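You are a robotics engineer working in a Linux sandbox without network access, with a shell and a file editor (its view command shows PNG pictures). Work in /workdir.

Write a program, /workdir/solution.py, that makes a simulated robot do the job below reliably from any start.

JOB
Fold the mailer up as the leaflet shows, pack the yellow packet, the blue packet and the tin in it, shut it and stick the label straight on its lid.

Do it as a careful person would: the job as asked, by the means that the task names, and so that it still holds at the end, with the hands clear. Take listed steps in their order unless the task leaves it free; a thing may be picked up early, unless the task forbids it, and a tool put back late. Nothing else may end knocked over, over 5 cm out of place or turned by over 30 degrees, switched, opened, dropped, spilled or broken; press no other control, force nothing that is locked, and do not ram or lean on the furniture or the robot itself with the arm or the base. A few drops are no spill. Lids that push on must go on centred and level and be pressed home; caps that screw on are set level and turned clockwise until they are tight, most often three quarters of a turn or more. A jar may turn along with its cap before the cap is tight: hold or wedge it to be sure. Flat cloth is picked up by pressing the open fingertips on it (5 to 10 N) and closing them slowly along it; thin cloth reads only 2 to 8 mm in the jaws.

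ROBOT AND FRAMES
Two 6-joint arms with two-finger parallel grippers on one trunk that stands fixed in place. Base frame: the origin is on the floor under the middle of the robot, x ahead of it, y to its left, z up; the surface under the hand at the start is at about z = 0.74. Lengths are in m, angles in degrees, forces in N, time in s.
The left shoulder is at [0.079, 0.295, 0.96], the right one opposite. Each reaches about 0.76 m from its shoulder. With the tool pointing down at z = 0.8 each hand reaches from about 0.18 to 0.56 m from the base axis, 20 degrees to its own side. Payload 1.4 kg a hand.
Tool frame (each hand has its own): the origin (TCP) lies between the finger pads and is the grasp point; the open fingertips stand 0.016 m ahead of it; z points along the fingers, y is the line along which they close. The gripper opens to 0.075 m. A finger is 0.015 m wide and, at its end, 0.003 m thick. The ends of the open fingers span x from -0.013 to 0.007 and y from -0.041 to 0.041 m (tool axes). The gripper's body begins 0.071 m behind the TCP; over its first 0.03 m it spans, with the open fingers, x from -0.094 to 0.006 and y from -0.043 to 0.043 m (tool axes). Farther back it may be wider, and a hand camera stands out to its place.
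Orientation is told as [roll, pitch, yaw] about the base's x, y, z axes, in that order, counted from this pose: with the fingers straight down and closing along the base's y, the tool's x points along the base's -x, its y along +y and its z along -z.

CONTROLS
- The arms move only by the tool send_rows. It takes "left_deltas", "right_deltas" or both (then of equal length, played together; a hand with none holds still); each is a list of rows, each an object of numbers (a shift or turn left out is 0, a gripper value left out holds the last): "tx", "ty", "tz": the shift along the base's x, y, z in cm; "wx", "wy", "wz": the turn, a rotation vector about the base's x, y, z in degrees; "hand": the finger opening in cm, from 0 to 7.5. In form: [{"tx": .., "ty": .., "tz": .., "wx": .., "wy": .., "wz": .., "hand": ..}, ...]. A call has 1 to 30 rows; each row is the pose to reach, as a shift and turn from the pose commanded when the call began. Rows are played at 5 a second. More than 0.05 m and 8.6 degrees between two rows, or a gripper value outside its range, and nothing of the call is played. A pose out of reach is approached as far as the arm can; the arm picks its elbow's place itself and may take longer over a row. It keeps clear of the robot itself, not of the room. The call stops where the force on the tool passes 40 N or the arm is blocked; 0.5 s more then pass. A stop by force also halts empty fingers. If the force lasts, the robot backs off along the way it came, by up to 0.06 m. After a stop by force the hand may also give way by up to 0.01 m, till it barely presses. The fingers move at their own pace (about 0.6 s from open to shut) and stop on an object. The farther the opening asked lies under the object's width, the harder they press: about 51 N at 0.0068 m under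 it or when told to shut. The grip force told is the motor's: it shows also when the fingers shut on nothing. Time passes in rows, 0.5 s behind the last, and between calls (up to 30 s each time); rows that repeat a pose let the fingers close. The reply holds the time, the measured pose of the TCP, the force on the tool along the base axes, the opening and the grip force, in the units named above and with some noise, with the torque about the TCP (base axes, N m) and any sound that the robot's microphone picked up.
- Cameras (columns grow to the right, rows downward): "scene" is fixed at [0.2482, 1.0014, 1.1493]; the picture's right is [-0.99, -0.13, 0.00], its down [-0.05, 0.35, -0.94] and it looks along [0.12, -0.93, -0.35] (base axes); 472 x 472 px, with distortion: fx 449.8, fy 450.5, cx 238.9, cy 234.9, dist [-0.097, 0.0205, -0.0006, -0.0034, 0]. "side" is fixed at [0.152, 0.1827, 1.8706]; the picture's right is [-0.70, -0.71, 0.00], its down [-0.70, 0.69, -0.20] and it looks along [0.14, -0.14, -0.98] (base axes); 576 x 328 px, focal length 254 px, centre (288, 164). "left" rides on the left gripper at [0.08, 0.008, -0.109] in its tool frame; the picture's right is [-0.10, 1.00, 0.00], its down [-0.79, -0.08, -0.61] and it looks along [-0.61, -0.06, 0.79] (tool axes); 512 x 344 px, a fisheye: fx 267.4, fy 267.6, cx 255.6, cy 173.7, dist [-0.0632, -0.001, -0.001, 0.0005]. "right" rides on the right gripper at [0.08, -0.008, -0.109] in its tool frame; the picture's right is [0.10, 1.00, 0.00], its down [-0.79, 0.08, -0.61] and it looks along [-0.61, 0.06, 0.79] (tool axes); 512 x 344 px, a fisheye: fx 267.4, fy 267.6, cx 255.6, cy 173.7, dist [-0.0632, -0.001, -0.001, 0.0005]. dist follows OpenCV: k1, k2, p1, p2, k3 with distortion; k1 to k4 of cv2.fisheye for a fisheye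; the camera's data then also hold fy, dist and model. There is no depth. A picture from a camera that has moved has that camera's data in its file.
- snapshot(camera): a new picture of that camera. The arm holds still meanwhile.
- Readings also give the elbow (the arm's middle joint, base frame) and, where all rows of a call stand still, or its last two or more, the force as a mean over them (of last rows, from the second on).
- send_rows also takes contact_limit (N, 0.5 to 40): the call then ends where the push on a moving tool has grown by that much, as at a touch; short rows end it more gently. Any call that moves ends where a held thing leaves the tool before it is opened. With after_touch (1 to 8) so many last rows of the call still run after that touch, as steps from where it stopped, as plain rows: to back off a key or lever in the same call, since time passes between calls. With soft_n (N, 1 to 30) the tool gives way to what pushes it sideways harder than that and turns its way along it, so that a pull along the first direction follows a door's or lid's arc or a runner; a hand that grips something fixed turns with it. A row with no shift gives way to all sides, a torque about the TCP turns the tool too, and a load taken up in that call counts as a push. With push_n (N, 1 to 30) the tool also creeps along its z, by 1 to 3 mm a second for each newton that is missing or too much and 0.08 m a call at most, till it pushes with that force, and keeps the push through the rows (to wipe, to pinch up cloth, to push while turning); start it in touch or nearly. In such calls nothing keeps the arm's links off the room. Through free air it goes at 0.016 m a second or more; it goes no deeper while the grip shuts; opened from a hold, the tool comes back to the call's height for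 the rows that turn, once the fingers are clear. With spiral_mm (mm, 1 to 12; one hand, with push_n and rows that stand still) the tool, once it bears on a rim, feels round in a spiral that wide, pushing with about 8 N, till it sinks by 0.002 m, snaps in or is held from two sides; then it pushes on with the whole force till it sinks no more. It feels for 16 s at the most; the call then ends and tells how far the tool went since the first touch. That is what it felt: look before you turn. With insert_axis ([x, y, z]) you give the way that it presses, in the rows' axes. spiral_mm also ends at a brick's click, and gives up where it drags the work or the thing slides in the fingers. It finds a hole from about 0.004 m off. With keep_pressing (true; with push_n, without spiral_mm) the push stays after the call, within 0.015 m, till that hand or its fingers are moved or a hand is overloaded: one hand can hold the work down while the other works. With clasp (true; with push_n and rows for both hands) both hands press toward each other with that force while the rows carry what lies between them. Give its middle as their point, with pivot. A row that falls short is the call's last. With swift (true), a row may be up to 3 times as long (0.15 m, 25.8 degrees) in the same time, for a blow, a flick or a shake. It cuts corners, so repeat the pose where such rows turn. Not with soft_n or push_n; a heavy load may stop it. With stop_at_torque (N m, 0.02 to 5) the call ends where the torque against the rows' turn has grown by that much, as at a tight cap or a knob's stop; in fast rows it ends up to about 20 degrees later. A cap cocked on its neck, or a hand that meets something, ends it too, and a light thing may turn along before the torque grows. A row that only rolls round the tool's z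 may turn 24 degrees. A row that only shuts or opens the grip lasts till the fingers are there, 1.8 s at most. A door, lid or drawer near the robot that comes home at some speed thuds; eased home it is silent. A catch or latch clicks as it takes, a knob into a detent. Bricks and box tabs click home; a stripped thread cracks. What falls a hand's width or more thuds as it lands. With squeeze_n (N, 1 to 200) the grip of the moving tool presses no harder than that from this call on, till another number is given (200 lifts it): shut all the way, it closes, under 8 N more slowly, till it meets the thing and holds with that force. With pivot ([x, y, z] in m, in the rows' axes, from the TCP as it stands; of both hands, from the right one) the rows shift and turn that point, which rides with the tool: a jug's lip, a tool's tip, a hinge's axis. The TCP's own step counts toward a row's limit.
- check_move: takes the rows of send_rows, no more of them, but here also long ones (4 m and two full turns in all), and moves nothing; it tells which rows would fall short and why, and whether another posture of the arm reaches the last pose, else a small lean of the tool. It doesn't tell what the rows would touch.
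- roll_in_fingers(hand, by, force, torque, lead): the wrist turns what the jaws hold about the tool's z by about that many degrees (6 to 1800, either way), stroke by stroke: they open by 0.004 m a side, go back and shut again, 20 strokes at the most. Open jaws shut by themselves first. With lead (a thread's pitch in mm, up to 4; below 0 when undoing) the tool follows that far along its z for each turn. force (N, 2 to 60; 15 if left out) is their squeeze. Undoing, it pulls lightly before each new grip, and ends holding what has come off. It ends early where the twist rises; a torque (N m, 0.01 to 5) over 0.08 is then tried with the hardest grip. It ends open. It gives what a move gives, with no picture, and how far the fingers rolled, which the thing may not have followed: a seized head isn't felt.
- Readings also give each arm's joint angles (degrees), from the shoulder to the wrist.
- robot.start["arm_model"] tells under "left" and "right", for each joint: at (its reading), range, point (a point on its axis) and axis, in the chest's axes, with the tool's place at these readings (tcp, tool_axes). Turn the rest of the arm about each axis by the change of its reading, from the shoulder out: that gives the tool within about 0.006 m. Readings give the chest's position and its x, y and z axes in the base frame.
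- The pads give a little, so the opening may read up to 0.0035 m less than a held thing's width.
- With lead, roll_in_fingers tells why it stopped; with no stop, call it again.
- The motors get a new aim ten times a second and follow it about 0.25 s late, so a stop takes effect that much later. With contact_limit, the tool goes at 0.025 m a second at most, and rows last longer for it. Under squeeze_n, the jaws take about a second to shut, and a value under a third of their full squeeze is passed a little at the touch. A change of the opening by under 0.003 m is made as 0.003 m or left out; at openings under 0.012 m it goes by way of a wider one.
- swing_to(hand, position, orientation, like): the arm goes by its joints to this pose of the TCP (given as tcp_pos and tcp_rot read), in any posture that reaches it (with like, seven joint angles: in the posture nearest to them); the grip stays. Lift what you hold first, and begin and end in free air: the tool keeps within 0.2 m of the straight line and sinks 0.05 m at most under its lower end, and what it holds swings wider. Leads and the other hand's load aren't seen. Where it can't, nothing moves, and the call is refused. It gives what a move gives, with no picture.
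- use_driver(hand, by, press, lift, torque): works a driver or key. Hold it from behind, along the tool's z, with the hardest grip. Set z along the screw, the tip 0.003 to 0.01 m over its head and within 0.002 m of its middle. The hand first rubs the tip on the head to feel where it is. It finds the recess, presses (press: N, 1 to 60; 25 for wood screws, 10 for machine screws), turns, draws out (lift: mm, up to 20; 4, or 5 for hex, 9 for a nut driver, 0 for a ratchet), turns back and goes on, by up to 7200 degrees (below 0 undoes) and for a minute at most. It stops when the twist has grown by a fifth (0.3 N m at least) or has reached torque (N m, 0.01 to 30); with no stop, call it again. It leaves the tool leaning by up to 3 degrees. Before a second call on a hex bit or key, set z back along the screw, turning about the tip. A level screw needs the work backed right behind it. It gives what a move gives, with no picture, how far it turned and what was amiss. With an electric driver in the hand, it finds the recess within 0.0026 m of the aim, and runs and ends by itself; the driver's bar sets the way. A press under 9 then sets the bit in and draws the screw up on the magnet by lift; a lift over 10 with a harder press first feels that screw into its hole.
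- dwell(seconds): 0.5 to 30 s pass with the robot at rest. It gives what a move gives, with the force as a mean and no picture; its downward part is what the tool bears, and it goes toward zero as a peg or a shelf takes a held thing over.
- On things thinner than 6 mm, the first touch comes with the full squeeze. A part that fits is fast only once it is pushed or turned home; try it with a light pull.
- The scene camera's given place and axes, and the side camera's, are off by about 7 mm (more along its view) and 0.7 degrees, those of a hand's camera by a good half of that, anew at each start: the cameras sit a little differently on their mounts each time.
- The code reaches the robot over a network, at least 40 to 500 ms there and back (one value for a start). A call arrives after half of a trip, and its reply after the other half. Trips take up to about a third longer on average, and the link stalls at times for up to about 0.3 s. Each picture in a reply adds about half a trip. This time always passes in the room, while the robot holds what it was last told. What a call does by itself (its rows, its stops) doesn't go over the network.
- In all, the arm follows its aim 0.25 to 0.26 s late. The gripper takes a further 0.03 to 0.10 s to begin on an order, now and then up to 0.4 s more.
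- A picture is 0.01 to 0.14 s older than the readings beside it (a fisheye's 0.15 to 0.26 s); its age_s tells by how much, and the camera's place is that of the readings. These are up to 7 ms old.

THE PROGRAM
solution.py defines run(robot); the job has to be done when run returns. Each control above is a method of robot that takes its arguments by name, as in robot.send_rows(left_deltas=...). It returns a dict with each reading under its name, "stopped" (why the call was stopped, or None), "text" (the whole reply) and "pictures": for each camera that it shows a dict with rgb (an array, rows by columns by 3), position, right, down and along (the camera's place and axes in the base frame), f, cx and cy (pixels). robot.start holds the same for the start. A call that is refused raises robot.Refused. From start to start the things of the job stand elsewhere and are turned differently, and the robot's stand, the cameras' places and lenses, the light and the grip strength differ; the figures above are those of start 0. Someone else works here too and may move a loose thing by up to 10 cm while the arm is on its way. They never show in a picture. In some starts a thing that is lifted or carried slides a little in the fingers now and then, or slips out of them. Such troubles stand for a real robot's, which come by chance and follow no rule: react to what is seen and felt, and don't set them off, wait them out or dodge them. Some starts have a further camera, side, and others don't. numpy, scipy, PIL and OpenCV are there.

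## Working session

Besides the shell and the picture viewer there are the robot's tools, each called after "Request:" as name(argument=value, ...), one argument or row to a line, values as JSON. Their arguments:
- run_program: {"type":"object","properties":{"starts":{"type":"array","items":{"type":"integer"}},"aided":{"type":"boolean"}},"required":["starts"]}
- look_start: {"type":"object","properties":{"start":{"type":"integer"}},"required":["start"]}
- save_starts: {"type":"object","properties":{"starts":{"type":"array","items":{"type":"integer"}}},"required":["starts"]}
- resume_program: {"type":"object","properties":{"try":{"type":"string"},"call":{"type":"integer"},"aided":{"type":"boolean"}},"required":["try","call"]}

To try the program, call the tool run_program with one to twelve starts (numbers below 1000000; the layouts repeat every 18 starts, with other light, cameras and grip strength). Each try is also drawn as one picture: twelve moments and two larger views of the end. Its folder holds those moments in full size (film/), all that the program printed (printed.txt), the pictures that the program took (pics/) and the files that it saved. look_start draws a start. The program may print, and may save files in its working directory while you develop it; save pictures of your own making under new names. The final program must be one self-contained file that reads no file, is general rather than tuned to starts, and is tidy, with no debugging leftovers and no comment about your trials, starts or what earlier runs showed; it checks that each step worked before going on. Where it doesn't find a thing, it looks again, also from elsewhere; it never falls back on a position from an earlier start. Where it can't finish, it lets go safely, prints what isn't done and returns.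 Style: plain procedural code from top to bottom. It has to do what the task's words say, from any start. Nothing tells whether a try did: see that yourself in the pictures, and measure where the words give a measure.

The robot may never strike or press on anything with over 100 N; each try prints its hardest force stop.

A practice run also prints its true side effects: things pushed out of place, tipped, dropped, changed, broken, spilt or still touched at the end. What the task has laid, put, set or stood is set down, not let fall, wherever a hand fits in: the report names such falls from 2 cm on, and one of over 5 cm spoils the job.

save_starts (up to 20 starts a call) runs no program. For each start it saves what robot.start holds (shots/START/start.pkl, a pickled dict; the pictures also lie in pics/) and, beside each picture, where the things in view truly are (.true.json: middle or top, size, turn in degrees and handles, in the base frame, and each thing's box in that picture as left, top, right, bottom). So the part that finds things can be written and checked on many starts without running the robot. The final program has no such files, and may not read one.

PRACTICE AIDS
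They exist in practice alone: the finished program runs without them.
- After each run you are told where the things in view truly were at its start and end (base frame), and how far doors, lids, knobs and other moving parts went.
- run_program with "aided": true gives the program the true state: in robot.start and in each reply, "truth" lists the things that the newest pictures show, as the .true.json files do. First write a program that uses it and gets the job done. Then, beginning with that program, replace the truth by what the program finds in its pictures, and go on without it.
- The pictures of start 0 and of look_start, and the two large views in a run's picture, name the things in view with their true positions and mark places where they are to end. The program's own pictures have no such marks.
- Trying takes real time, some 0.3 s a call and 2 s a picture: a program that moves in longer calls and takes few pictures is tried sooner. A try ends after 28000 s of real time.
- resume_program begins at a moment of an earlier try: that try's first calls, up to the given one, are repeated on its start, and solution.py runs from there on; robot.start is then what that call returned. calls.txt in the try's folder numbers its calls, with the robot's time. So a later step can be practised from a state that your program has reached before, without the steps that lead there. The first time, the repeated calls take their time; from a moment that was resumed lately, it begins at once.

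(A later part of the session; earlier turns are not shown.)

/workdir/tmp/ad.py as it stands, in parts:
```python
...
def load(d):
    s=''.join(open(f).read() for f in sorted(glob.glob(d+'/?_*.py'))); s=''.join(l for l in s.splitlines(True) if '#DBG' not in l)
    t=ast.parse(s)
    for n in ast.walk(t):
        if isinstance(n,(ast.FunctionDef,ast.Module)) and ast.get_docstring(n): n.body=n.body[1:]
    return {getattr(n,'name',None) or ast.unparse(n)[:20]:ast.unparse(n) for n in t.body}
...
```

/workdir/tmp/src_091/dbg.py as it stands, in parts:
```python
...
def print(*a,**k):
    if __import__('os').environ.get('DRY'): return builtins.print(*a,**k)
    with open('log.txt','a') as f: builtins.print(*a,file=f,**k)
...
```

View /workdir/runs/091_start267/film.png

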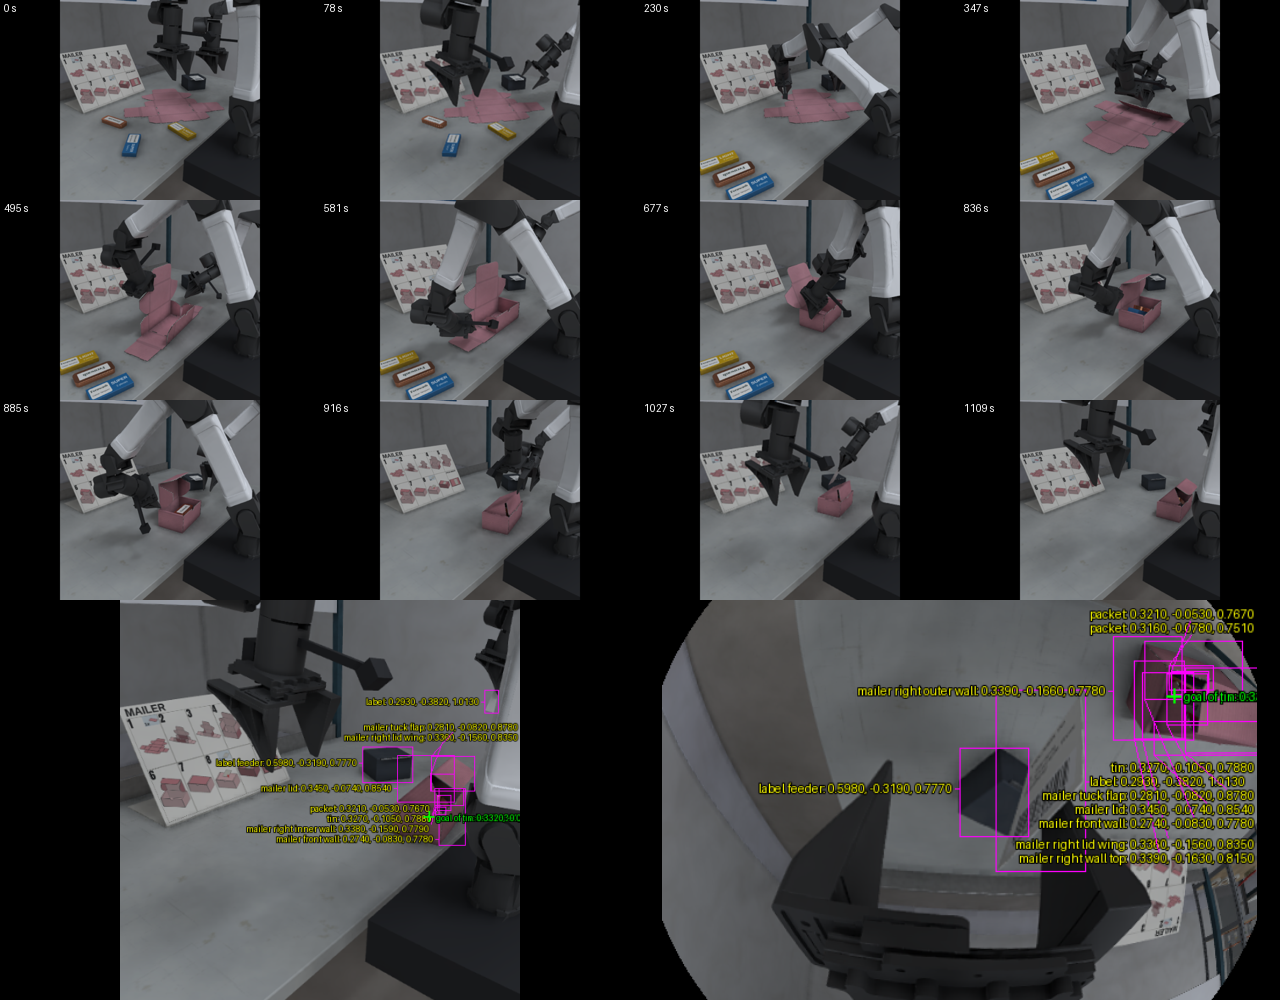

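```bash
cd /workdir; ls runs/091_start267/pics | tail -60 | tr '\n' ' '; echo; grep -n snapshot runs/091_start267/calls.txt | tail -62 | cut -c1-80 | tr '\n' ';'; echo; cat src/dbg.py
```

```text
551_right.json 551_right.png 552_scene.json 552_scene.png 562_left.json 562_left.png 563_right.json 563_right.png 564_scene.json 564_scene.png 565_left.json 565_left.png 566_right.json 566_right.png 567_scene.json 567_scene.png 579_left.json 579_left.png 580_right.json 580_right.png 581_scene.json 581_scene.png 588_left.json 588_left.png 589_right.json 589_right.png 590_scene.json 590_scene.png 592_right.json 592_right.png 598_left.json 598_left.png 599_right.json 599_right.png 600_scene.json 600_scene.png 603_right.json 603_right.png 612_right.json 612_right.png 615_right.json 615_right.png 619_right.json 619_right.png 622_left.json 622_left.png 623_right.json 623_right.png 624_scene.json 624_scene.png 626_right.json 626_right.png 629_right.json 629_right.png 639_right.json 639_right.png 661_right.json 661_right.png 663_right.json 663_right.png 
419:419 729.4 s snapshot;425:425 744.4 s snapshot;426:426 744.5 s snapshot;427:427 744.7 s snapshot;434:434 756.6 s snapshot;438:438 766.4 s snapshot;445:445 782.3 s snapshot;446:446 782.5 s snapshot;447:447 782.6 s snapshot;454:454 794.1 s snapshot;456:456 796.2 s snapshot;457:457 796.4 s snapshot;458:458 796.6 s snapshot;465:465 815.4 s snapshot;466:466 815.5 s snapshot;467:467 815.7 s snapshot;479:479 835.3 s snapshot;480:480 835.5 s snapshot;481:481 835.6 s snapshot;487:487 850.2 s snapshot;488:488 850.4 s snapshot;489:489 850.5 s snapshot;496:496 860.6 s snapshot;497:497 860.7 s snapshot;498:498 860.9 s snapshot;504:504 880.1 s snapshot;505:505 880.3 s snapshot;506:506 880.4 s snapshot;509:509 884.6 s snapshot;510:510 884.8 s snapshot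;511:511 884.9 s snapshot;517:517 894.8 s snapshot;518:518 895.0 s snapshot;519:519 895.1 s snapshot;529:529 915.0 s snapshot;530:530 915.2 s snapshot;531:531 915.3 s snapshot;532:532 915.9 s snapshot;533:533 916.1 s snapshot;534:534 916.2 s snapshot;546:546 939.7 s snapshot;547:547 939.9 s snapshot;548:548 940.0 s snapshot;555:555 952.1 s snapshot;556:556 952.2 s snapshot;557:557 952.4 s snapshot;559:559 958.8 s snapshot;565:565 973.6 s snapshot;566:566 973.8 s snapshot;567:567 973.9 s snapshot;570:570 984.5 s snapshot;579:579 1005.0 s snapshot;582:582 1014.5 s snapshot;586:586 1022.7 s snapshot;588:588 1026.9 s snapshot;589:589 1027.1 s snapshot;590:590 1027.3 s snapshot;592:592 1028.5 s snapshot;595:595 1035.3 s snapshot;605:605 1053.6 s snapshot;626:626 1091.4 s snapshot;628:628 1095.8 s snapshot;


import pickle
np.set_printoptions(precision=4, suppress=True, linewidth=200)
MUTE=[]
def force(hand):
    return np.array(S["reply"].get(hand + "_mean force", S["reply"][hand + "_ft_force"]))
def angles(t=None):
    t=t or S['reply'].get('truth') or []
    t=[x for x in t if not(abs(x.get('now',0)-90)<2.6 and ('wall' in x['name'] or 'ear' in x['name']))]
    m=[x for x in t if x['name']=='mailer']
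    return ' '.join(f"{''.join(w[0] for w in x['name'].split()[1:]) if x['name']!='mailer lid' else 'lid'}={x['now']:.0f}" for x in t if abs(x.get('now',0))>2.5 and not any(k in x['name'] for k in MUTE))+(" |%.0f %.0f %.0f %.0f t%.0f"%(*np.array(m[0]['centre'])*1000,m[0]['yaw'],m[0]['tilt']) if m else '')
def sh(h,tag=''):
    pt=S['tip'][h]*1000
    f=lambda T:apply(inv(S['box'])@T,np.array(pt)/1000)*1000
    j=lambda v,n=0:','.join('%.*f'%(n,x) for x in v)
    print(tag,h[0],'t%.0f'%S['reply']['clock'],j(f(true_pose(h))),'e',j(f(true_pose(h))-f(S['aim'][h])),'F',j(force(h)@S['box'][:3,:3]),'w%.1f'%width(h),angles())
def dump():
    print('STATE',repr({k:{h:np.round(S[k][h],6).tolist() for h in HANDS} for k in ('offset','mount','slack','sent','aim')}|{'box':np.round(S['box'],6).tolist()}))
import base64, zlib
class Counter:
    def __init__(s,r,n=0): s.r=r; s.n=n; s.start=r.start; s.Refused=r.Refused
    def __getattr__(s,k):
        f=getattr(s.r,k)
        def g(**kw):
            s.n+=1; o=f(**kw)
            for l in o.get('text','').splitlines():
                if l and not l.startswith(('left_','right_','clock','chest','truth','right joints','left joints','stops so far','taken','picture','scene','left:','right:')): print('!!',l[:170])
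            if 'truth' in o: S['truth']=o['truth']; S['truths']=S.get('truths',[])[-3:]+[o['truth']]
            return o
        return g
def checkpoint(name):
    if name in('calibrate','turn_blank') and S.get('truth') is not None:
        B=tbox() if name=='turn_blank' else S.get('t0')
        if B is not None: S['tcorr']=S['box']@inv(B)
    st={k:v for k,v in S.items() if k not in ('robot',)}; st['calls']=S['robot'].n
    st['reply']={k:v for k,v in S['reply'].items() if k!='pictures'}
    pickle.dump(st,open(f'ck_{name}.pkl','wb')); print('CK',name,S['robot'].n)
def restore(robot):
    S.clear(); S.update(pickle.loads(zlib.decompress(base64.b64decode(CKPT)))); S['robot']=Counter(robot,S['calls'])
    S.setdefault('clicks',0); S.setdefault('adrift',set()); S.setdefault('grip',{h:float(np.clip(round(width(h)),0,75)) for h in HANDS}); S.setdefault('push',{h:np.zeros(3) for h in HANDS}); S.setdefault('tip',{h:np.array([0,0,.016]) for h in HANDS})

def FB(*f): return S['box'][:3,:3]@np.array(f,float)
def tip(h): return apply(inv(S['box'])@true_pose(h),S['tip'][h])*1000
def tbox():
    m=[x for x in S.get('truth') or [] if x['name']=='mailer']
    return on_table(*m[0]['centre'][:2],m[0]['yaw']) if m else None
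def sync():
    if 'tcorr' not in S: S['tcorr']=S['box']@inv(tbox())
    if tbox() is not None: S['box']=S['tcorr']@tbox()
def ang(n): return [x['now'] for x in S.get('truth') or [] if x['name']=='mailer '+n]
def fest(h):
    """force at the tip from the joints' deflection, box frame"""
    q=ik(h,read_pose(h))[0]; qc=ik(h,S['sent'][h])[0]; J=jacobian(h,q,apply(read_pose(h),S['tip'][h]))[:,:3]
    w=1/(LAG*STIFFNESS); return np.linalg.lstsq(J*w[:,None],(qc-q)*STIFFNESS*w,rcond=None)[0]@S['box'][:3,:3]
def both(paths,grips=None,**o): return move({h:joint_path(h,S['aim'][h],T) for h,T in paths.items()},grips,**o)
def A(): return angles().split('|')[0]
def cen(n):
    r=[x['centre'] for x in S['truth'] if x['name']=='mailer '+n]
    return np.array(r[0]) if r else np.full(3,np.nan)
def guard(mm=25):
    m=[x for x in S['truth'] if x['name']=='mailer']; b=S['box']; sync()
    if m and (m[0]['tilt']>6 or gap(b,S['box'])[0]>mm/1000): raise Failed('box moved')
def tnames(): return {x['name']:x for x in S.get('truth') or []}
def dbg_place(name,place):
    c=[x for x in S.get('truth') or [] if x['name']==name.split()[-1]]
    if not c: print('see',name,np.round(flat(place),3)); return
    t=min(c,key=lambda x:np.hypot(*(place[:2,3]-x['centre'][:2]))); T=S.get('tcorr',np.eye(4))@on_table(*t['centre'][:2],t['yaw']); d=flat(inv(T)@place)
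    print('see',name,np.round(flat(place),3),'err %.0f,%.0f,%.1f'%(d[0]*1000,d[1]*1000,wrap(2*d[2])/2))
TN={'front':'front wall','back':'back wall','tuck':'tuck flap','lid':'lid'}|{f'{h} {a}':f'{h} {b}' for h in HANDS for a,b in (('front ear','front ear'),('back ear','back ear'),('wing','lid wing'),('outer','outer wall'),('top','wall top'),('inner','inner wall'))}
def seen(views,unsure,state,doubt,share):
    import time
    tr={}
    for t in S.get('truths',[])[-len(views):]: tr.update({x['name']:x for x in t})
    S['nloc']=S.get('nloc',0)+1; m=tr.get('mailer') or tr.get('mailer inside'); e=''
    if m:
        d=flat(inv(S.get('tcorr',np.eye(4))@on_table(*m['centre'][:2],m['yaw']))@on_table(*state[:3])); e='err %.1f,%.1f,%.1f t%s'%(d[0]*1000,d[1]*1000,d[2],m.get('tilt'))
    mv=flat(inv(S['box'])@on_table(*state[:3]))
    print('LOC',S['nloc'],'t%.0f'%S['reply']['clock'],'share %.2f doubt %.1f moved %.0f,%.0f,%.0f'%(share,doubt[:2].max()*1000,mv[0]*1000,mv[1]*1000,mv[2]),e,' '.join('%s %.0f(%.0f)/%.0f'%(n,state[3+HINGES.index(n)],doubt[3+HINGES.index(n)],tr.get('mailer '+TN[n],{}).get('now',np.nan)) for n in unsure))
    pickle.dump(dict(views=[{k:v for k,v in w.items() if k not in('light','tint','pink','evidence')} for w in views],white=S['white'],box=S['box'],angles=dict(S['angles']),unsure=unsure,truth=tr,tcorr=S.get('tcorr'),state=state),open('loc%02d.pkl'%S['nloc'],'wb'))
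    if 0:
        state=state.copy(); bad=[]
        if np.hypot(*d[:2])>.006 or abs(d[2])>3 or share<.55 or doubt[:2].max()>.003: state[:3]=flat(S['tcorr']@on_table(*m['centre'][:2],m['yaw'])); bad.append('pose'); share=1; doubt=doubt*0
        for i,n in enumerate(HINGES):
            t=tr.get('mailer '+TN[n],{}).get('now')
            if t is not None and n in unsure and abs(t-state[3+i])>10: state[3+i]=t; bad.append(n)
        off=['%s %.0f/%.0f'%(n,S['angles'].get(n,0),tr['mailer '+TN[n]]['now']) for n in HINGES if n not in unsure and 'mailer '+TN[n] in tr and abs(tr['mailer '+TN[n]]['now']-S['angles'].get(n,0))>8]
        if bad or off: print('   SUBST',bad,'OFF',off)
        if m.get('tilt',0)>20: raise Failed('tipped')
    return state,doubt,share
def lab(tag):
    look('right'); t=[x for x in S.get('truth') or [] if x['name']=='label']; B=tbox()
    print('label',tag,'t%.0f w%.2f'%(S['reply']['clock'],width('right')),' '.join(f"{x['centre']} {np.round(apply(inv(B),x['centre'])*1000) if B is not None else ''} yaw {x['yaw']}/{flat(B)[2] if B is not None else 0:.0f} tilt {x['tilt']} {x['foot_top_z']}" for x in t))

def dbg_rows(rows):
    for h,r in rows.items():
        m,T=min(((spare(h,x[0]),x[0]) for x in r),key=lambda a:a[0])
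        if m<0: print('LIMIT',h,'%.0f'%m,np.round(np.degrees(ik(h,T)[0])))
def s2(h,t):
    a=[ang(h+' '+n)[0] if ang(h+' '+n) else np.nan for n in('outer wall','wall top','inner wall')]; c=np.cumsum(a); m=tnames().get('mailer')
    e=tip_place(h)-apply(inv(S['box'])@S['aim'][h],S['tip'][h])*1000
    print(t,'t%.0f w%.1f'%(S['reply']['clock'],width(h)),*a,'X%.1f z%.1f'%(90.8+cosd(c)@[73.08,6.6,73.9],1.5+sind(c)@[73.08,6.6,73.9]),'F%.0f,%.0f,%.0f'%tuple(force(h)@S['box'][:3,:3]),'e%.0f,%.0f,%.0f'%tuple(e),'|%.0f %.0f %.0f t%.0f'%(*np.array(m['centre'][:2])*1000,m['yaw'],m['tilt']) if m else '')
import builtins
def print(*a,**k):
    if __import__('os').environ.get('DRY'): return builtins.print(*a,**k)
    with open('log.txt','a') as f: builtins.print(*a,file=f,**k)
def guarded(f):
    import traceback
    try: f()
    except Exception as e: print(traceback.format_exc()[-700:]); builtins.print('FAILED',repr(e)[:150],'t',S['reply']['clock'])
def lab2(tag):
    t=[x for x in S.get('truth') or [] if x['name']=='label']; F=S['feeder']; R=inv(F)@true_pose('right'); w=width('right'); sg=np.sign(R[1,1])
    n,f=(apply(R,(0,k*sg*w/2000,.016))*1000 for k in(-1,1))
    if t and 'l0' not in S: S['l0']=on_table(*t[0]['centre'][:2],t[0]['yaw'])
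    print(tag,'t%.0f w%.1f near %.0f,%.1f,%.1f far %.0f,%.0f'%(S['reply']['clock'],w,*n,*f[1:]),*(['lab',np.round(apply(inv(S['l0']),t[0]['centre'])*1000-[0,0,75]),t[0]['yaw'],t[0]['tilt'],np.round(np.array(t[0]['foot_top_z'])*1000-815)] if t else []))
```

```bash
cd /workdir; cat src/c_table.py | head -190
```

```text
# ---------------------------------------------------------------- fingertip work in the mailer's frame (mm)

TIP = np.array([0, 0, 16.0])


def at(point, R, tip=TIP):
    """The tool's pose with its tip at a point of the mailer's frame."""
    return S["box"] @ tool(point, R, tip)


def pushing(x, y, z):
    """A force or a shift along the mailer's axes."""
    return S["box"][:3, :3] @ np.array([x, y, z], float)


def use_tip(hand, tip=TIP):
    """Name the point of the tool with which the hand presses."""
    S["tip"][hand] = np.array(tip) / 1000


def tip_place(hand):
    return apply(inv(S["box"]) @ true_pose(hand), S["tip"][hand]) * 1000


def is_resisted(hand):
    """Whether something bears the hand's push; in free air the soft arm runs ahead of its aim."""
    ahead = apply(true_pose(hand), S["tip"][hand]) - apply(S["aim"][hand], S["tip"][hand])
    print("#DBG ahead %.1f" % (ahead @ unit(S["push"][hand]) * 1000))
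    return ahead @ unit(S["push"][hand]) < 0.0085


def travel(hand, T, grip=None, **options):
    """To a pose by the joints."""
    go(hand, joint_path(hand, S["aim"][hand], T), grip, **options)


def backed(T, distance):
    return shifted(T, -T[:3, 2] * distance / 1000)


def draw_back(hand, distance):
    """Along the tool's own axis."""
    go(hand, [S["aim"][hand], backed(S["aim"][hand], distance)], rest=0)


# ---------------------------------------------------------------- handling the goods

GOOD_RIM = dense(np.array([(1, 1), (-1, 1), (-1, -1), (1, -1)]) * GOOD[:2] / 2)
LEFT_LOOKOUTS = [(0.45, 0.33), (0.6, 0.35), (0.45, 0.48), (0.32, 0.35), (0.52, 0.2), (0.68, 0.28), (0.62, 0.48),
                 (0.38, 0.18)]
RIGHT_LOOKOUTS = [(0.42, -0.33), (0.3, -0.33), (0.53, -0.33), (0.42, -0.2), (0.42, -0.46), (0.6, -0.42), (0.56, -0.2)]


def search_goods(names):
    """Look for these goods where they last were, then all over the table's left part."""
    missing = set(names)
    near = [S["goods"][name][:2, 3] for name in names if name in S["goods"]]
    for x, y in near + LEFT_LOOKOUTS:
        missing -= note_goods(overlook("left", np.array([x, y, TABLE]), 0.32))
        if not missing:
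            return
    raise Failed("no picture shows the " + " or the ".join(sorted(missing)))


def search_label():
    """Look for the label where it last was, then all over the table's right part."""
    near = [S["feeder"][:2, 3]] if S["feeder"][2, 3] else []
    for x, y in near + RIGHT_LOOKOUTS:
        place = find_label(overlook("right", np.array([x, y, TABLE + LABEL_HEIGHT]), 0.28))
        if place is not None:
            S["feeder"] = place
            dbg_place("label", place)  #DBG
            return
    raise Failed("the label was not found")


def good_grasp(place, tilt):
    """The left tool astride a good that lies at this place, tilted along its length."""
    return place @ tool((0, 0, 3.5 + 6 * sind(tilt)), lean(0, tilt))


def can_grasp(place, tilt):
    grasp = good_grasp(place, tilt)
    return all(can_reach("left", T, 10) for T in (grasp, shifted(grasp, UP * 0.04), backed(grasp, 100)))


def way_to_grasp(place, tilts=(18, 22, 26)):
    """The first tilt at which a good can be taken, with its place turned to suit; None if there is none."""
    ways = ((tilt, place @ pose(turn(UP, flip))) for tilt in tilts for flip in (0, 180))
    return next((way for way in ways if can_grasp(way[1], way[0])), None)


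def room_beside(name):
    """How far (mm) the other goods lie from where this one is grasped."""
    rims = [apply(inv(S["goods"][name]) @ place, GOOD_RIM) for other, place in S["goods"].items() if other != name]
    return min([32] + [from_block(rim, 0, (0.03, 0.023, 1)).min() * 1000 for rim in rims])


def hook_good(place, lengthwise):
    """With the shut fingers, draw a good nearer, or else lengthwise out from beside another."""
    middle, ends = place[:3, 3], apply(place, [(0.035, 0, 0), (-0.035, 0, 0)])
    near, far = sorted(ends, key=lambda point: radial("left", point)[0])
    out = unit((near - shoulder("left")) * (1, 1, 0))
    slant = abs(out @ place[:3, 1])
    beside = near + out * (0.023 / max(slant, 0.66) + 0.012)
    ways = [(beside, out, tilt, 2.5 if slant > 0.55 else 5) for tilt in (50, 35)]
    if lengthwise:
        far = max(ends, key=lambda point: np.linalg.norm(point[:2] - (0.46, 0.36)))
        ways = [(2 * far - middle, unit(far - middle), tilt, 0) for tilt in (20, 35, 50)]
    elif slant < 0.55:  # the fingers would slide along its side, so they go behind its far end if they can
        ways = [(2 * far - middle, unit(far - middle), tilt, 2.5) for tilt in (35, 50)] + ways
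    for behind, out, tilt, load in ways:
        hook = tool((behind + UP * 0.011) * 1000, lean(radial("left", behind)[1], tilt, -90))
        drawn = shifted(hook, -out * 0.085)
        if can_reach("left", hook, 3) and can_reach("left", drawn, 3):
            print("#DBG way", slant, tilt, load)
            glide("left", shifted(hook, UP * 0.03 - out * 0.03), 0)
            go("left", shifted(hook, UP * 0.012), step=0.015, rest=0)
            go("left", [hook, (hook, -load * UP)], step=0.003)
            go("left", [(drawn, -load * UP), drawn, shifted(drawn, UP * 0.04)], step=0.008)
            return
    raise Failed("a thing to be packed lies out of reach")


def holds_good():
    return abs(width("left") - 45) < 5


def pick_good(names):
    """Take up the first of these goods that is easy to get at. Gives its name and the tool's tilt."""
    use_tip("left")
    misses = 0
    for _ in range(14):
        ways = {name: way_to_grasp(S["goods"][name], (18, 22, 26, 10, 30, 2, -8)) for name in names}
        name = min(names, key=lambda name: (ways[name] is None, -min(room_beside(name), 20)))
        if ways[name] is None or room_beside(name) < 10:
            print("#DBG hook", name, room_beside(name))
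            search_goods([name])
            hook_good(S["goods"][name], ways[name] is not None)
            search_goods(names)
            continue
        tilt, place = ways[name]
        glide("left", backed(good_grasp(place, tilt), 100), OPEN)
        if name not in note_goods(look("left")):
            search_goods([name])
            continue
        seen_at = min(S["goods"][name], S["goods"][name] @ pose(turn(UP, 180)), key=lambda T: gap(T, place)[1])
        if gap(seen_at, place)[0] > 0.012 or gap(seen_at, place)[1] > 8 or room_beside(name) < 10:
            continue
        opening = 43 + room_beside(name)
        grasp = good_grasp(seen_at @ pose(p=(0, (0, 0, 1, -1)[misses % 4] * (opening - 43) / 4000, 0)), tilt)
        go("left", shifted(grasp, UP * 0.03), opening, rest=0)
        go("left", grasp, step=0.004)
        if true_pose("left")[2, 3] < grasp[2, 3] + 0.009:
            go("left", grasp, 0, squeeze_n=25)
        sh("left", "picked")  #DBG
        if holds_good():
            go("left", shifted(grasp, UP * 0.035), step=0.012)
        if holds_good():
            return name, tilt
        misses += 1
        go("left", [(S["aim"]["left"], np.zeros(3), opening), shifted(grasp, UP * 0.035), backed(grasp, 100)])
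        search_goods([name])
    raise Failed(f"the {name} could not be picked up")


def set_down(T):
    """Lower the held good until it bears, and let it go."""
    go("left", shifted(T, UP * 0.01), step=0.015, rest=0)
    go("left", [T, (T, -3 * UP)], step=0.003)
    sh("left", "set")  #DBG
    go("left", T, 54)


def out_of_the_way(place, reach=0.3):
    rim = apply(place, GOOD_RIM)[:, :2]
    return min(np.linalg.norm(rim - middle, axis=1).min() for middle in (S["work"], (0.41, 0.14))) > reach


def parking_place(name, tilt):
    """A free place beside the working area from which the good is easy to take again."""
    others = np.vstack([apply(T, GOOD_RIM) for other, T in S["goods"].items() if other != name])
    choices = product(np.arange(S["edge"] + 0.04, 0.6, 0.02), np.arange(0.54, 0.2, -0.02), range(-45, 106, 15))
    places = [on_table(*choice) for choice in choices]
    places.sort(key=lambda T: np.linalg.norm(T[:2, 3] - (0.3, 0.6)) + 0.0003 * abs(flat(T)[2] - 70))
    for reach, place in product((0.3, 0.285, 0.27), places):
        if out_of_the_way(place, reach) and from_block(apply(inv(place), others), 0, (0.07, 0.05, 1)).min() > 0:
            if can_grasp(place, tilt) and way_to_grasp(place):
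```

```bash
cd /workdir; ls runs/091_start267/pics/*.png | awk -F/ '{print $NF}' | awk -F_ '$1>=400 && $1<=560' | tr '\n' ' '; cat tools/sheet.py; grep -h "^set l" runs/091_*/log.txt | awk '{print $4,$6}' | tail -80 | paste - - - - - - | head -20
```

```text
400_scene.png 410_left.png 411_right.png 412_scene.png 417_left.png 418_right.png 419_scene.png 424_left.png 425_right.png 426_scene.png 432_left.png 439_left.png 440_right.png 441_scene.png 448_left.png 452_left.png 458_left.png 459_right.png 460_scene.png 467_left.png 471_left.png 478_left.png 479_right.png 480_scene.png 487_left.png 489_left.png 490_right.png 491_scene.png 498_left.png 499_right.png 500_scene.png 512_left.png 513_right.png 514_scene.png 520_left.png 521_right.png 522_scene.png 529_left.png 530_right.png 531_scene.png 537_left.png 538_right.png 539_scene.png 542_left.png 543_right.png 544_scene.png 550_left.png 551_right.png 552_scene.png #!/usr/bin/env python3
"""sheet.py out cols scale [rot180] files..."""
import sys,cv2,numpy as np,os
out,cols,scale=sys.argv[1],int(sys.argv[2]),float(sys.argv[3]); fs=sys.argv[4:]
rot=False
if fs[0]=='rot': rot=True; fs=fs[1:]
ims=[]
for f in fs:
    im=cv2.imread(f)
    if rot: im=im[::-1,::-1]
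    im=cv2.resize(im,None,fx=scale,fy=scale,interpolation=cv2.INTER_CUBIC if scale>1 else cv2.INTER_AREA)
    cv2.putText(im,os.path.basename(f)[:-4],(4,14),0,0.45,(0,255,255),1); ims.append(im)
H=max(i.shape[0] for i in ims); W=max(i.shape[1] for i in ims)
ims=[cv2.copyMakeBorder(i,0,H-i.shape[0],0,W-i.shape[1],cv2.BORDER_CONSTANT) for i in ims]
while len(ims)%cols: ims.append(np.zeros_like(ims[0]))
cv2.imwrite(out,np.vstack([np.hstack(ims[i:i+cols]) for i in range(0,len(ims),cols)]))
271,-308,5 1,2,-1	78,-374,5 2,-1,-0	3,0,6 -1,-4,-2	4,1,22 0,-3,-2	4,2,38 -0,-2,-2	433,-413,4 3,2,-2
369,-461,4 3,2,-2	292,-493,6 2,1,1	3,-0,6 -1,-4,-2	2,1,22 -2,-3,-3	1,-1,38 -3,-5,-2	-543,-44,1 1,-3,-4
-543,35,3 1,-4,-2	-542,115,-0 1,-4,-6	4,1,9 -0,-3,1	4,2,26 0,-2,1	5,1,40 1,-3,-0	-630,62,7 -1,-2,2
-614,139,3 1,-4,-4	-601,217,1 0,-5,-4	4,2,7 0,-2,-1	2,3,23 -2,-1,-1	4,2,40 -0,-2,-0	-608,62,6 -1,-1,1
-593,140,4 -1,-2,-1	-579,219,4 -0,-2,-1	4,-0,6 -0,-4,-2	5,1,22 1,-3,-2	4,1,38 0,-3,-2	269,-309,5 1,2,-0
77,-373,6 3,-0,0	4,1,7 -0,-3,-1	4,2,23 0,-2,-1	5,1,38 1,-3,-2	-490,-11,7 0,-1,1	-488,67,2 1,-3,-3
-485,148,2 0,-3,-3	2,1,5 -2,-3,-3	4,0,22 -0,-4,-3	4,2,36 -0,-2,-4	409,399,3 -1,3,-2	446,329,2 -3,3,-3
424,247,3 -1,2,-2	3,-0,5 -1,-4,-4	4,-0,21 0,-4,-3	4,-0,37 -0,-4,-4	-582,136,3 1,-4,-3	-558,213,5 -1,-2,-0
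-515,283,3 -2,-2,-2	6,4,20 2,-0,11	4,1,22 0,-3,-2	3,-0,37 -1,-4,-3	-284,-466,4 2,-2,-1	-334,-406,2 4,-2,-4
-389,-344,5 1,-2,-1	2,-2,3 -2,-6,-5	1,2,22 -3,-2,-3	8,5,47 4,1,6	-399,191,4 -2,-3,-2	-356,259,5 -1,-3,-1
-314,327,2 -1,-3,-3	3,2,6 -1,-2,-2	3,2,22 -1,-2,-2	2,1,37 -2,-3,-3	423,164,2 -2,3,-4	4,1,6 -0,-3,-2
4,0,22 -0,-4,-2	4,1,37 -0,-3,-4				
```

```bash
cd /workdir; P=runs/091_start267/pics; python3 tools/sheet.py tmp/v.png 3 0.85 $P/424_left.png $P/432_left.png $P/439_left.png $P/448_left.png $P/452_left.png $P/458_left.png $P/467_left.png $P/471_left.png $P/478_left.png $P/487_left.png $P/479_right.png $P/490_right.png; grep -h "^set l" runs/0[6-9]*/log.txt | awk '{split($4,a,","); split($6,e,","); if (a[1]>-30 && a[1]<30 && a[2]>-30 && a[2]<30) print FILENAME, e[3]}' | sort | uniq -c | sort -k2 -n; grep -n "^set l" runs/0[6-9]*/log.txt | awk '{split($4,a,","); split($6,e,","); if (a[1]>-30 && a[1]<30 && a[2]>-30 && a[2]<30 && e[3]>1) print}' | cut -c1-140
```

```text
      1 - 11
      1 - 3
      1 - 6
      2 - -5
      2 - 0
      2 - 4
      2 - 5
      4 - 2
      8 - -0
     10 - 1
     18 - -1
     22 - -4
     37 - -3
     47 - -2
runs/067_start130/log.txt:189:set l t674 -1,-1,13 e -1,-1,4 F -0,-1,8 w45.1 bw=89 fw=89 liw=91 low=90 lbe=90 lfe=90 riw=90 lwt=89 row=90 rfe
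runs/072_start147/log.txt:193:set l t993 4,2,44 e -0,-2,4 F -1,-1,6 w45.2 lid=-27 |433 67 741 -88 t0
runs/072_start152/log.txt:190:set l t711 5,2,10 e 1,-2,2 F -0,1,7 w45.2  |404 96 741 -82 t0
runs/080_start171/log.txt:194:set l t787 1,-2,10 e -3,-6,2 F -0,-1,4 w44.5  |404 75 741 -84 t0
runs/080_start171/log.txt:201:set l t830 3,-0,29 e -1,-4,5 F 1,-0,3 w44.4  |404 75 741 -84 t0
runs/080_start175/log.txt:179:set l t773 5,1,26 e 1,-3,2 F 0,-1,6 w44.5  |410 95 741 -82 t0
runs/080_start175/log.txt:185:set l t809 5,2,42 e 1,-2,2 F -0,-0,6 w44.5  |410 95 741 -82 t0
runs/084_start214/log.txt:192:set l t765 5,3,29 e 1,-1,5 F 0,0,7 w44.3  |409 107 741 -80 t0
runs/084_start232/log.txt:195:set l t734 5,2,27 e 1,-2,3 F -0,-0,6 w44.4  |404 108 741 -80 t0
runs/091_start266/log.txt:183:set l t684 6,4,20 e 2,-0,11 F -0,-0,10 w0.0  |424 87 741 -83 t0
runs/091_start267/log.txt:204:set l t789 8,5,47 e 4,1,6 F 1,-0,7 w45.5 lid=-24 |402 95 741 -82 t0
```

View /workdir/tmp/v.png

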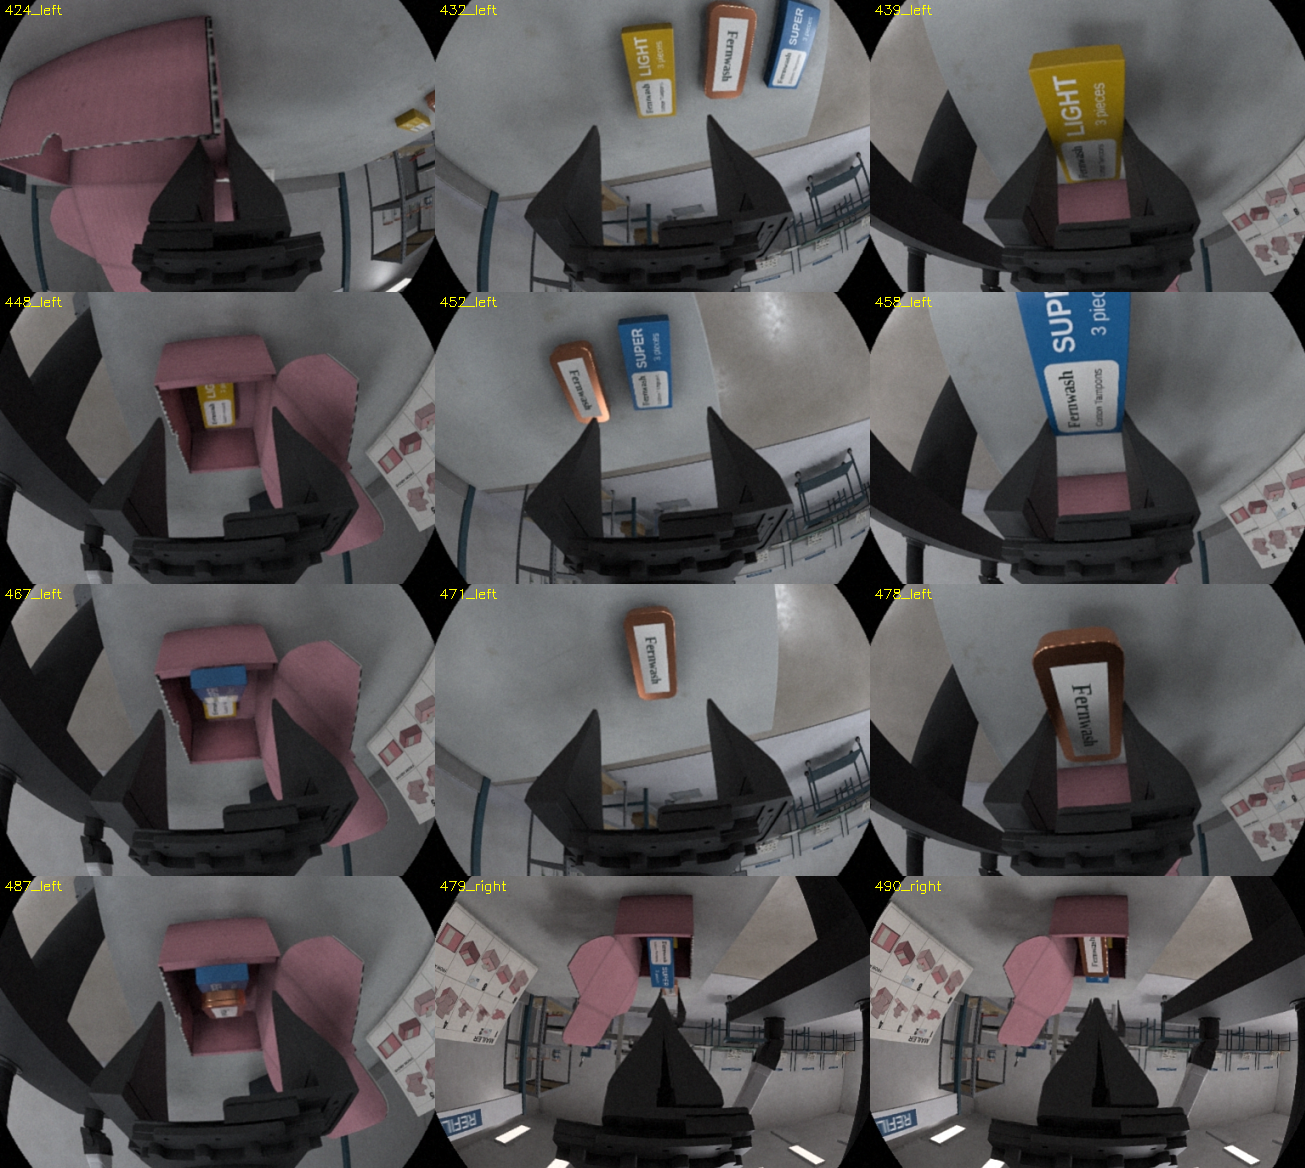

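```bash
cd /workdir; cat src/c_see.py | sed -n '/^def colour_mask/,/^def find_label/p'; grep -n "^def \|^[A-Z_]* = " src/a_base.py src/c_see.py src/b_blank.py | cut -c1-140; sed -n '/^def repeat/,/^$/p' src/*.py; du -sh runs; ls -d runs/*/pics | wc -l
```

```text
def colour_mask(view, name, points):
    """Which of the points show the good's colour."""
    red, green, blue = view["tint"].transpose(2, 0, 1)
    hue, strength = np.degrees(np.arctan2(green - blue, red - green)), np.hypot(green - blue, red - green)
    coloured = (abs(wrap(hue - HUES[name])) < 13) & (strength > 0.24)
    return (sample(coloured.astype(np.float32), project(view, points)) > 0.5).astype(np.uint8)


def find_good(view, name):
    """The good's place, if the picture shows all of it lying flat."""
    cell = 0.0015
    grid = plane((0.5, 0.3), 0.45, cell, GOOD[2] / 2000)
    mask = colour_mask(view, name, grid)
    mask = cv2.morphologyEx(cv2.morphologyEx(mask, cv2.MORPH_CLOSE, np.ones((5, 5))), cv2.MORPH_OPEN, np.ones((2, 2)))
    for contour in cv2.findContours(mask, cv2.RETR_EXTERNAL, cv2.CHAIN_APPROX_SIMPLE)[0]:
        corners = grid[0, 0, :2] + (cv2.boxPoints(cv2.minAreaRect(contour))[:, ::-1] - 0.5) * cell
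        short, long = sorted([corners[1] - corners[0], corners[2] - corners[1]], key=np.linalg.norm)
        place = on_table(*corners.mean(0), np.degrees(np.arctan2(long[1], long[0])))
        sight = apply(inv(place), view["pose"][:3, 3])
        extra = np.linalg.norm([long, short], axis=1) * 1000 - GOOD[:2] - GOOD[2] * abs(sight[:2] / sight[2])
        if -10 < extra.min() and extra.max() < 7:
            return place
    return None


def note_goods(view):
    """Update the places of the unpacked goods that the picture shows. Gives their names."""
    places = {name: find_good(view, name) for name in HUES if name not in S["packed"]}
    places = {name: place for name, place in places.items() if place is not None}
    for name, place in places.items(): dbg_place(name, place)  #DBG
    S["goods"].update(places)
    return set(places)


def rectangle(x, near, far):
    return np.array([(-x, near), (x, near), (x, far), (-x, far)]) / 1000


def find_label(view):
src/a_base.py:18:HANDS = ("left", "right")
src/a_base.py:19:SIDE = {"left": -1, "right": 1}
src/a_base.py:20:OTHER = {"left": "right", "right": "left"}
src/a_base.py:21:TABLE = 0.74
src/a_base.py:22:UP = np.array([0.0, 0.0, 1.0])
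src/a_base.py:23:OPEN = 75
src/a_base.py:24:S = {}  # everything that the program knows about the robot and the scene
src/a_base.py:31:def repeat(step, trouble, *arguments, times=3):
src/a_base.py:42:def sind(a):
src/a_base.py:46:def cosd(a):
src/a_base.py:50:def wrap(a):
src/a_base.py:54:def unit(v):
src/a_base.py:59:def cross(a, b):
src/a_base.py:63:def rot(v):
src/a_base.py:67:def rotvec(R):
src/a_base.py:71:def turn(axis, degrees):
src/a_base.py:75:def pose(R=np.eye(3), p=(0, 0, 0)):
src/a_base.py:81:def inv(T):
src/a_base.py:85:def apply(T, P):
src/a_base.py:89:def nudge(x):
src/a_base.py:93:def shifted(T, d):
src/a_base.py:97:def on_table(x, y, yaw):
src/a_base.py:101:def flat(T):
src/a_base.py:106:def axes(z, x):
src/a_base.py:113:def lean(heading, tilt, roll=0):
src/a_base.py:118:def tool(point, R, tip=(0, 0, 16)):
src/a_base.py:123:def between(A, B, s):
src/a_base.py:127:def gap(A, B):
src/a_base.py:135:LIMITS = np.radians([[-148, 173], [-88, 118], [2, 175], [-88, 88], [2, 178], [-118, 118]])
src/a_base.py:137:TCP = np.array([0.044, 0, 0.1663])
src/a_base.py:140:def shoulder(hand):
src/a_base.py:144:def chain(hand, q):
src/a_base.py:155:def fk(hand, q):
src/a_base.py:159:def jacobian(hand, q, point):
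src/a_base.py:168:def ik(hand, T):
src/a_base.py:189:BALLS = np.array([(0, 0, 6, 12), (-12, 0, -22, 22), (-20, 0, -72, 44), (-66, 0, -72, 44), (-44, 0, -140, 36),
src/a_base.py:191:STAND = (0, 0, 0.865), (0.145, 0.45, 0.03)  # the middle and half size of the plate that carries the arms
src/a_base.py:192:FEEDER = ((0, 0.038, -0.04), (0.06, 0.059, 0.04)), ((0, 0, -0.04), (0.03, 0.045, 0.04))  # the same, from the label
src/a_base.py:195:def balls(hand, T):
src/a_base.py:202:def from_block(points, middle, half):
src/a_base.py:207:def room_to_feeder(centres, radii):
src/a_base.py:213:def can_reach(hand, T, margin=8, room=0.0):
src/a_base.py:224:def apart(left, right):
src/a_base.py:230:def radial(hand, point):
src/a_base.py:238:STIFFNESS = np.array([80.0, 80, 80, 10, 10, 10])  # N m per radian
src/a_base.py:239:LAG = np.radians([0.2, 0.33, 0.25, 0.25, 0.28, 0.18])  # by which friction keeps each joint behind its aim
src/a_base.py:242:def read_pose(hand):
src/a_base.py:248:def true_pose(hand, T=None):
src/a_base.py:253:def spare(hand, T):
src/a_base.py:260:def width(hand):
src/a_base.py:264:def start_up(robot):
src/a_base.py:280:def send(commands, options):
src/a_base.py:305:def anchor(hand):
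src/a_base.py:316:def command(hand, T, push):
src/a_base.py:323:def move(paths, grips=None, step=0.035, twist=7.0, rest=2, patience=8, **options):
src/a_base.py:371:def go(hand, path, grip=None, **options):
src/a_base.py:377:def joint_path(hand, A, B):
src/a_base.py:386:def nominal_mount(hand):
src/a_base.py:391:def white_point(rgb):
src/a_base.py:398:def view_of(name, picture):
src/a_base.py:413:def camera_pose(hand, q, offset, mount):
src/a_base.py:417:def look(name):
src/a_base.py:421:def project(view, P, T=None):
src/a_base.py:441:def sample(image, pixels, outside=0.0):
src/c_see.py:5:def dense(outline):
src/c_see.py:12:LOOPS = [dense(panel[3]) for panel in PANELS.values()]
src/c_see.py:13:RIM = np.vstack(LOOPS)
src/c_see.py:14:RIM_STEP = np.vstack([np.roll(loop, -1, 0) - loop for loop in LOOPS])
src/c_see.py:15:RIM_PANEL = np.concatenate([np.full(len(loop), i) for i, loop in enumerate(LOOPS)])
src/c_see.py:16:HINGES = list(PANELS)[1:]
src/c_see.py:19:def panel_frames(state):
src/c_see.py:25:def placed(frames, panels, points):
src/c_see.py:29:def silhouette(view, frames, T):
src/c_see.py:40:def weigh(view):
src/c_see.py:57:def coverage(views, state):
src/c_see.py:66:def rough_fit(views, state, spread):
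src/c_see.py:83:def outline_edges(view, frames, T, reach):
src/c_see.py:102:def fine_fit(views, state, expected, spread):
src/c_see.py:134:def state_of(place, angles):
src/c_see.py:138:def fit_mailer(views, place, angles, unsure):
src/c_see.py:148:def mailer_views():
src/c_see.py:152:def is_sound(fit):
src/c_see.py:156:def keep_fit(fit, unsure):
src/c_see.py:164:def locate(*unsure):
src/c_see.py:172:def search_mailer(views, angles, unsure):
src/c_see.py:180:def expect(angles):
src/c_see.py:196:def find_mailer(*unsure):
src/c_see.py:215:GOOD = np.array([116.0, 46, 16])
src/c_see.py:216:HUES = {"yellow packet": 70, "blue packet": 223, "tin": 25}
src/c_see.py:217:LABEL_HEIGHT = 0.075
src/c_see.py:220:def colour_mask(view, name, points):
src/c_see.py:228:def find_good(view, name):
src/c_see.py:245:def note_goods(view):
src/c_see.py:254:def rectangle(x, near, far):
src/c_see.py:258:def find_label(view):
src/c_see.py:272:def fit_label(view, place):
src/c_see.py:297:def find_stuck_label(view):
src/b_blank.py:5:CARD = 0.0027
src/b_blank.py:6:HALF_OUTLINE = [
src/b_blank.py:12:OUTLINE = np.array(HALF_OUTLINE + [(-x, y) for x, y in HALF_OUTLINE[::-1]]) / 1000
src/b_blank.py:15:def plane(middle, reach, cell, height=0.0):
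src/b_blank.py:21:def match(evidence, grid, patches, yaws):
src/b_blank.py:37:def along_edges(polygon, spacing):
src/b_blank.py:47:def search_blank(views):
src/b_blank.py:58:def pink_edges(view, pixels, normals, reach):
src/b_blank.py:72:def image_normals(view, points, tangents, outward, T=None):
src/b_blank.py:82:def fit_blank(view, blank):
src/b_blank.py:110:def solve_calibration(shots, blanks):
src/b_blank.py:128:def keep_calibration(x, blanks):
src/b_blank.py:136:def parked(hand):
src/b_blank.py:141:def calibration_poses(hand, count):
src/b_blank.py:172:def glide_path(hand, T):
src/b_blank.py:182:def glide(hand, T, grip=None):
src/b_blank.py:186:def overlook(hand, point, far):
src/b_blank.py:197:def spot_blank():
src/b_blank.py:211:def calibrate():
def repeat(step, trouble, *arguments, times=3):
    """Do a step until it tells that it has worked."""
    for _ in range(times):
        if step(*arguments):
            return
        print("#DBG again", trouble, arguments)
    raise Failed(trouble)

12G	runs
172
```

```bash
cd /workdir; sed -n '/^def parking_place/,/^# ----/p' src/c_table.py; python3 - <<'E'
import pickle,numpy as np
for n in (33,34,35,36):
    d=pickle.load(open(f'/workdir/runs/091_start267/loc{n}.pkl','rb'))
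    print(n,{k:(v['centre'],v.get('yaw'),v.get('tilt')) for k,v in d['truth'].items() if k in('packet','tin','mailer')}, d['views'][0].keys())
E
grep -n "packet\|tin" runs/091_start266/log.txt | tail -22 | cut -c1-120
```

```text
def parking_place(name, tilt):
    """A free place beside the working area from which the good is easy to take again."""
    others = np.vstack([apply(T, GOOD_RIM) for other, T in S["goods"].items() if other != name])
    choices = product(np.arange(S["edge"] + 0.04, 0.6, 0.02), np.arange(0.54, 0.2, -0.02), range(-45, 106, 15))
    places = [on_table(*choice) for choice in choices]
    places.sort(key=lambda T: np.linalg.norm(T[:2, 3] - (0.3, 0.6)) + 0.0003 * abs(flat(T)[2] - 70))
    for reach, place in product((0.3, 0.285, 0.27), places):
        if out_of_the_way(place, reach) and from_block(apply(inv(place), others), 0, (0.07, 0.05, 1)).min() > 0:
            if can_grasp(place, tilt) and way_to_grasp(place):
                return place
    raise Failed(f"no room to put the {name} aside")


def clear_goods():
    """Put aside what lies where the blank will be turned, and bring nearer what is hard to reach."""
    put = dict.fromkeys(HUES, np.eye(4))
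    for _ in range(9):
        names = [name for name, place in S["goods"].items()
                 if gap(place, put[name])[0] > 0.02 and not (out_of_the_way(place) and way_to_grasp(place))]
        if not names:
            return glide("left", parked("left"), OPEN)
        name, tilt = pick_good(sorted(names, key=lambda name: np.linalg.norm(S["goods"][name][:2, 3] - (0.36, 0.56))))
        place = parking_place(name, tilt)
        above = shifted(good_grasp(place, tilt), UP * 0.035)
        glide("left", above)
        if holds_good():
            set_down(good_grasp(place, tilt))
            go("left", above, rest=0)
            S["goods"][name] = put[name] = place
        search_goods([name])
    raise Failed("the goods could not be put aside")


# ---------------------------------------------------------------- turning the flat blank
33 {'mailer': ([0.404, 0.091, 0.741], -83.0, 0), 'packet': ([0.317, 0.538, 0.748], -104.0, 0), 'tin': ([0.396, 0.534, 0.748], 75.0, 0)} dict_keys(['position', 'right', 'down', 'along', 'f', 'cx', 'cy', 'fy', 'dist', 'model', 'age_s', 'rgb', 'name', 'pose', 'joints', 'hidden'])
34 {'mailer': ([0.403, 0.091, 0.741], -82.0, 0), 'packet': ([0.362, 0.41, 0.785], 97.0, 1), 'tin': ([0.396, 0.534, 0.748], 75.0, 0)} dict_keys(['position', 'right', 'down', 'along', 'f', 'cx', 'cy', 'fy', 'dist', 'model', 'age_s', 'rgb', 'name', 'pose', 'joints', 'hidden'])
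35 {'mailer': ([0.402, 0.095, 0.741], -82.0, 0), 'packet': ([0.397, 0.14, 0.799], 98.0, 35), 'tin': ([0.364, 0.359, 0.785], -81.0, 1)} dict_keys(['position', 'right', 'down', 'along', 'f', 'cx', 'cy', 'fy', 'dist', 'model', 'age_s', 'rgb', 'name', 'pose', 'joints', 'hidden'])
36 {'mailer': ([0.402, 0.095, 0.741], -82.0, 0), 'packet': ([0.4, 0.128, 0.795], 99.0, 30), 'tin': ([0.405, 0.094, 0.795], -80.0, 30)} dict_keys(['position', 'right', 'down', 'along', 'f', 'cx', 'cy', 'fy', 'dist', 'model', 'age_s', 'rgb', 'name', 'pose', 'joints', 'hidden'])
13:see tin [  0.622   0.281 101.31 ] err -14,-9,-0.2
14:see yellow packet [ 0.442  0.269 87.397] err -8,-5,0.9
15:see blue packet [ 0.39   0.539 75.324] err 7,8,0.8
16:see tin [  0.625   0.275 101.31 ] err -8,-6,-0.2
19:see yellow packet [ 0.471  0.538 74.476] err -7,-5,-0.0
20:see blue packet [ 0.393  0.539 74.745] err 8,5,0.3
21:see tin [  0.627   0.28  101.31 ] err -12,-4,-0.2
22:#DBG hook tin 32
23:see tin [  0.635   0.272 101.768] err -3,2,0.3
25:see tin [  0.552   0.27  102.2  ] err -3,3,-0.3
26:see tin [  0.547   0.267 102.724] err -1,-2,0.2
29:see yellow packet [ 0.473  0.538 74.745] err -8,-3,0.3
30:see tin [ 0.552  0.52  74.055] err 9,3,-0.4
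174:see yellow packet [ 0.468  0.541 75.256] err -7,-7,0.6
175:see blue packet [ 0.389  0.543 75.677] err 8,8,1.1
176:see tin [ 0.548  0.524 74.407] err 9,6,-0.2
184:#DBG inside yellow packet 0.16898148148148148
186:see blue packet [ 0.389  0.542 75.174] err 7,8,0.6
187:see tin [ 0.544  0.522 74.539] err 6,10,-0.1
191:#DBG inside blue packet 0.19791666666666666
193:see tin [ 0.549  0.523 74.745] err 8,5,0.1
197:#DBG inside tin 0.1724537037037037
```

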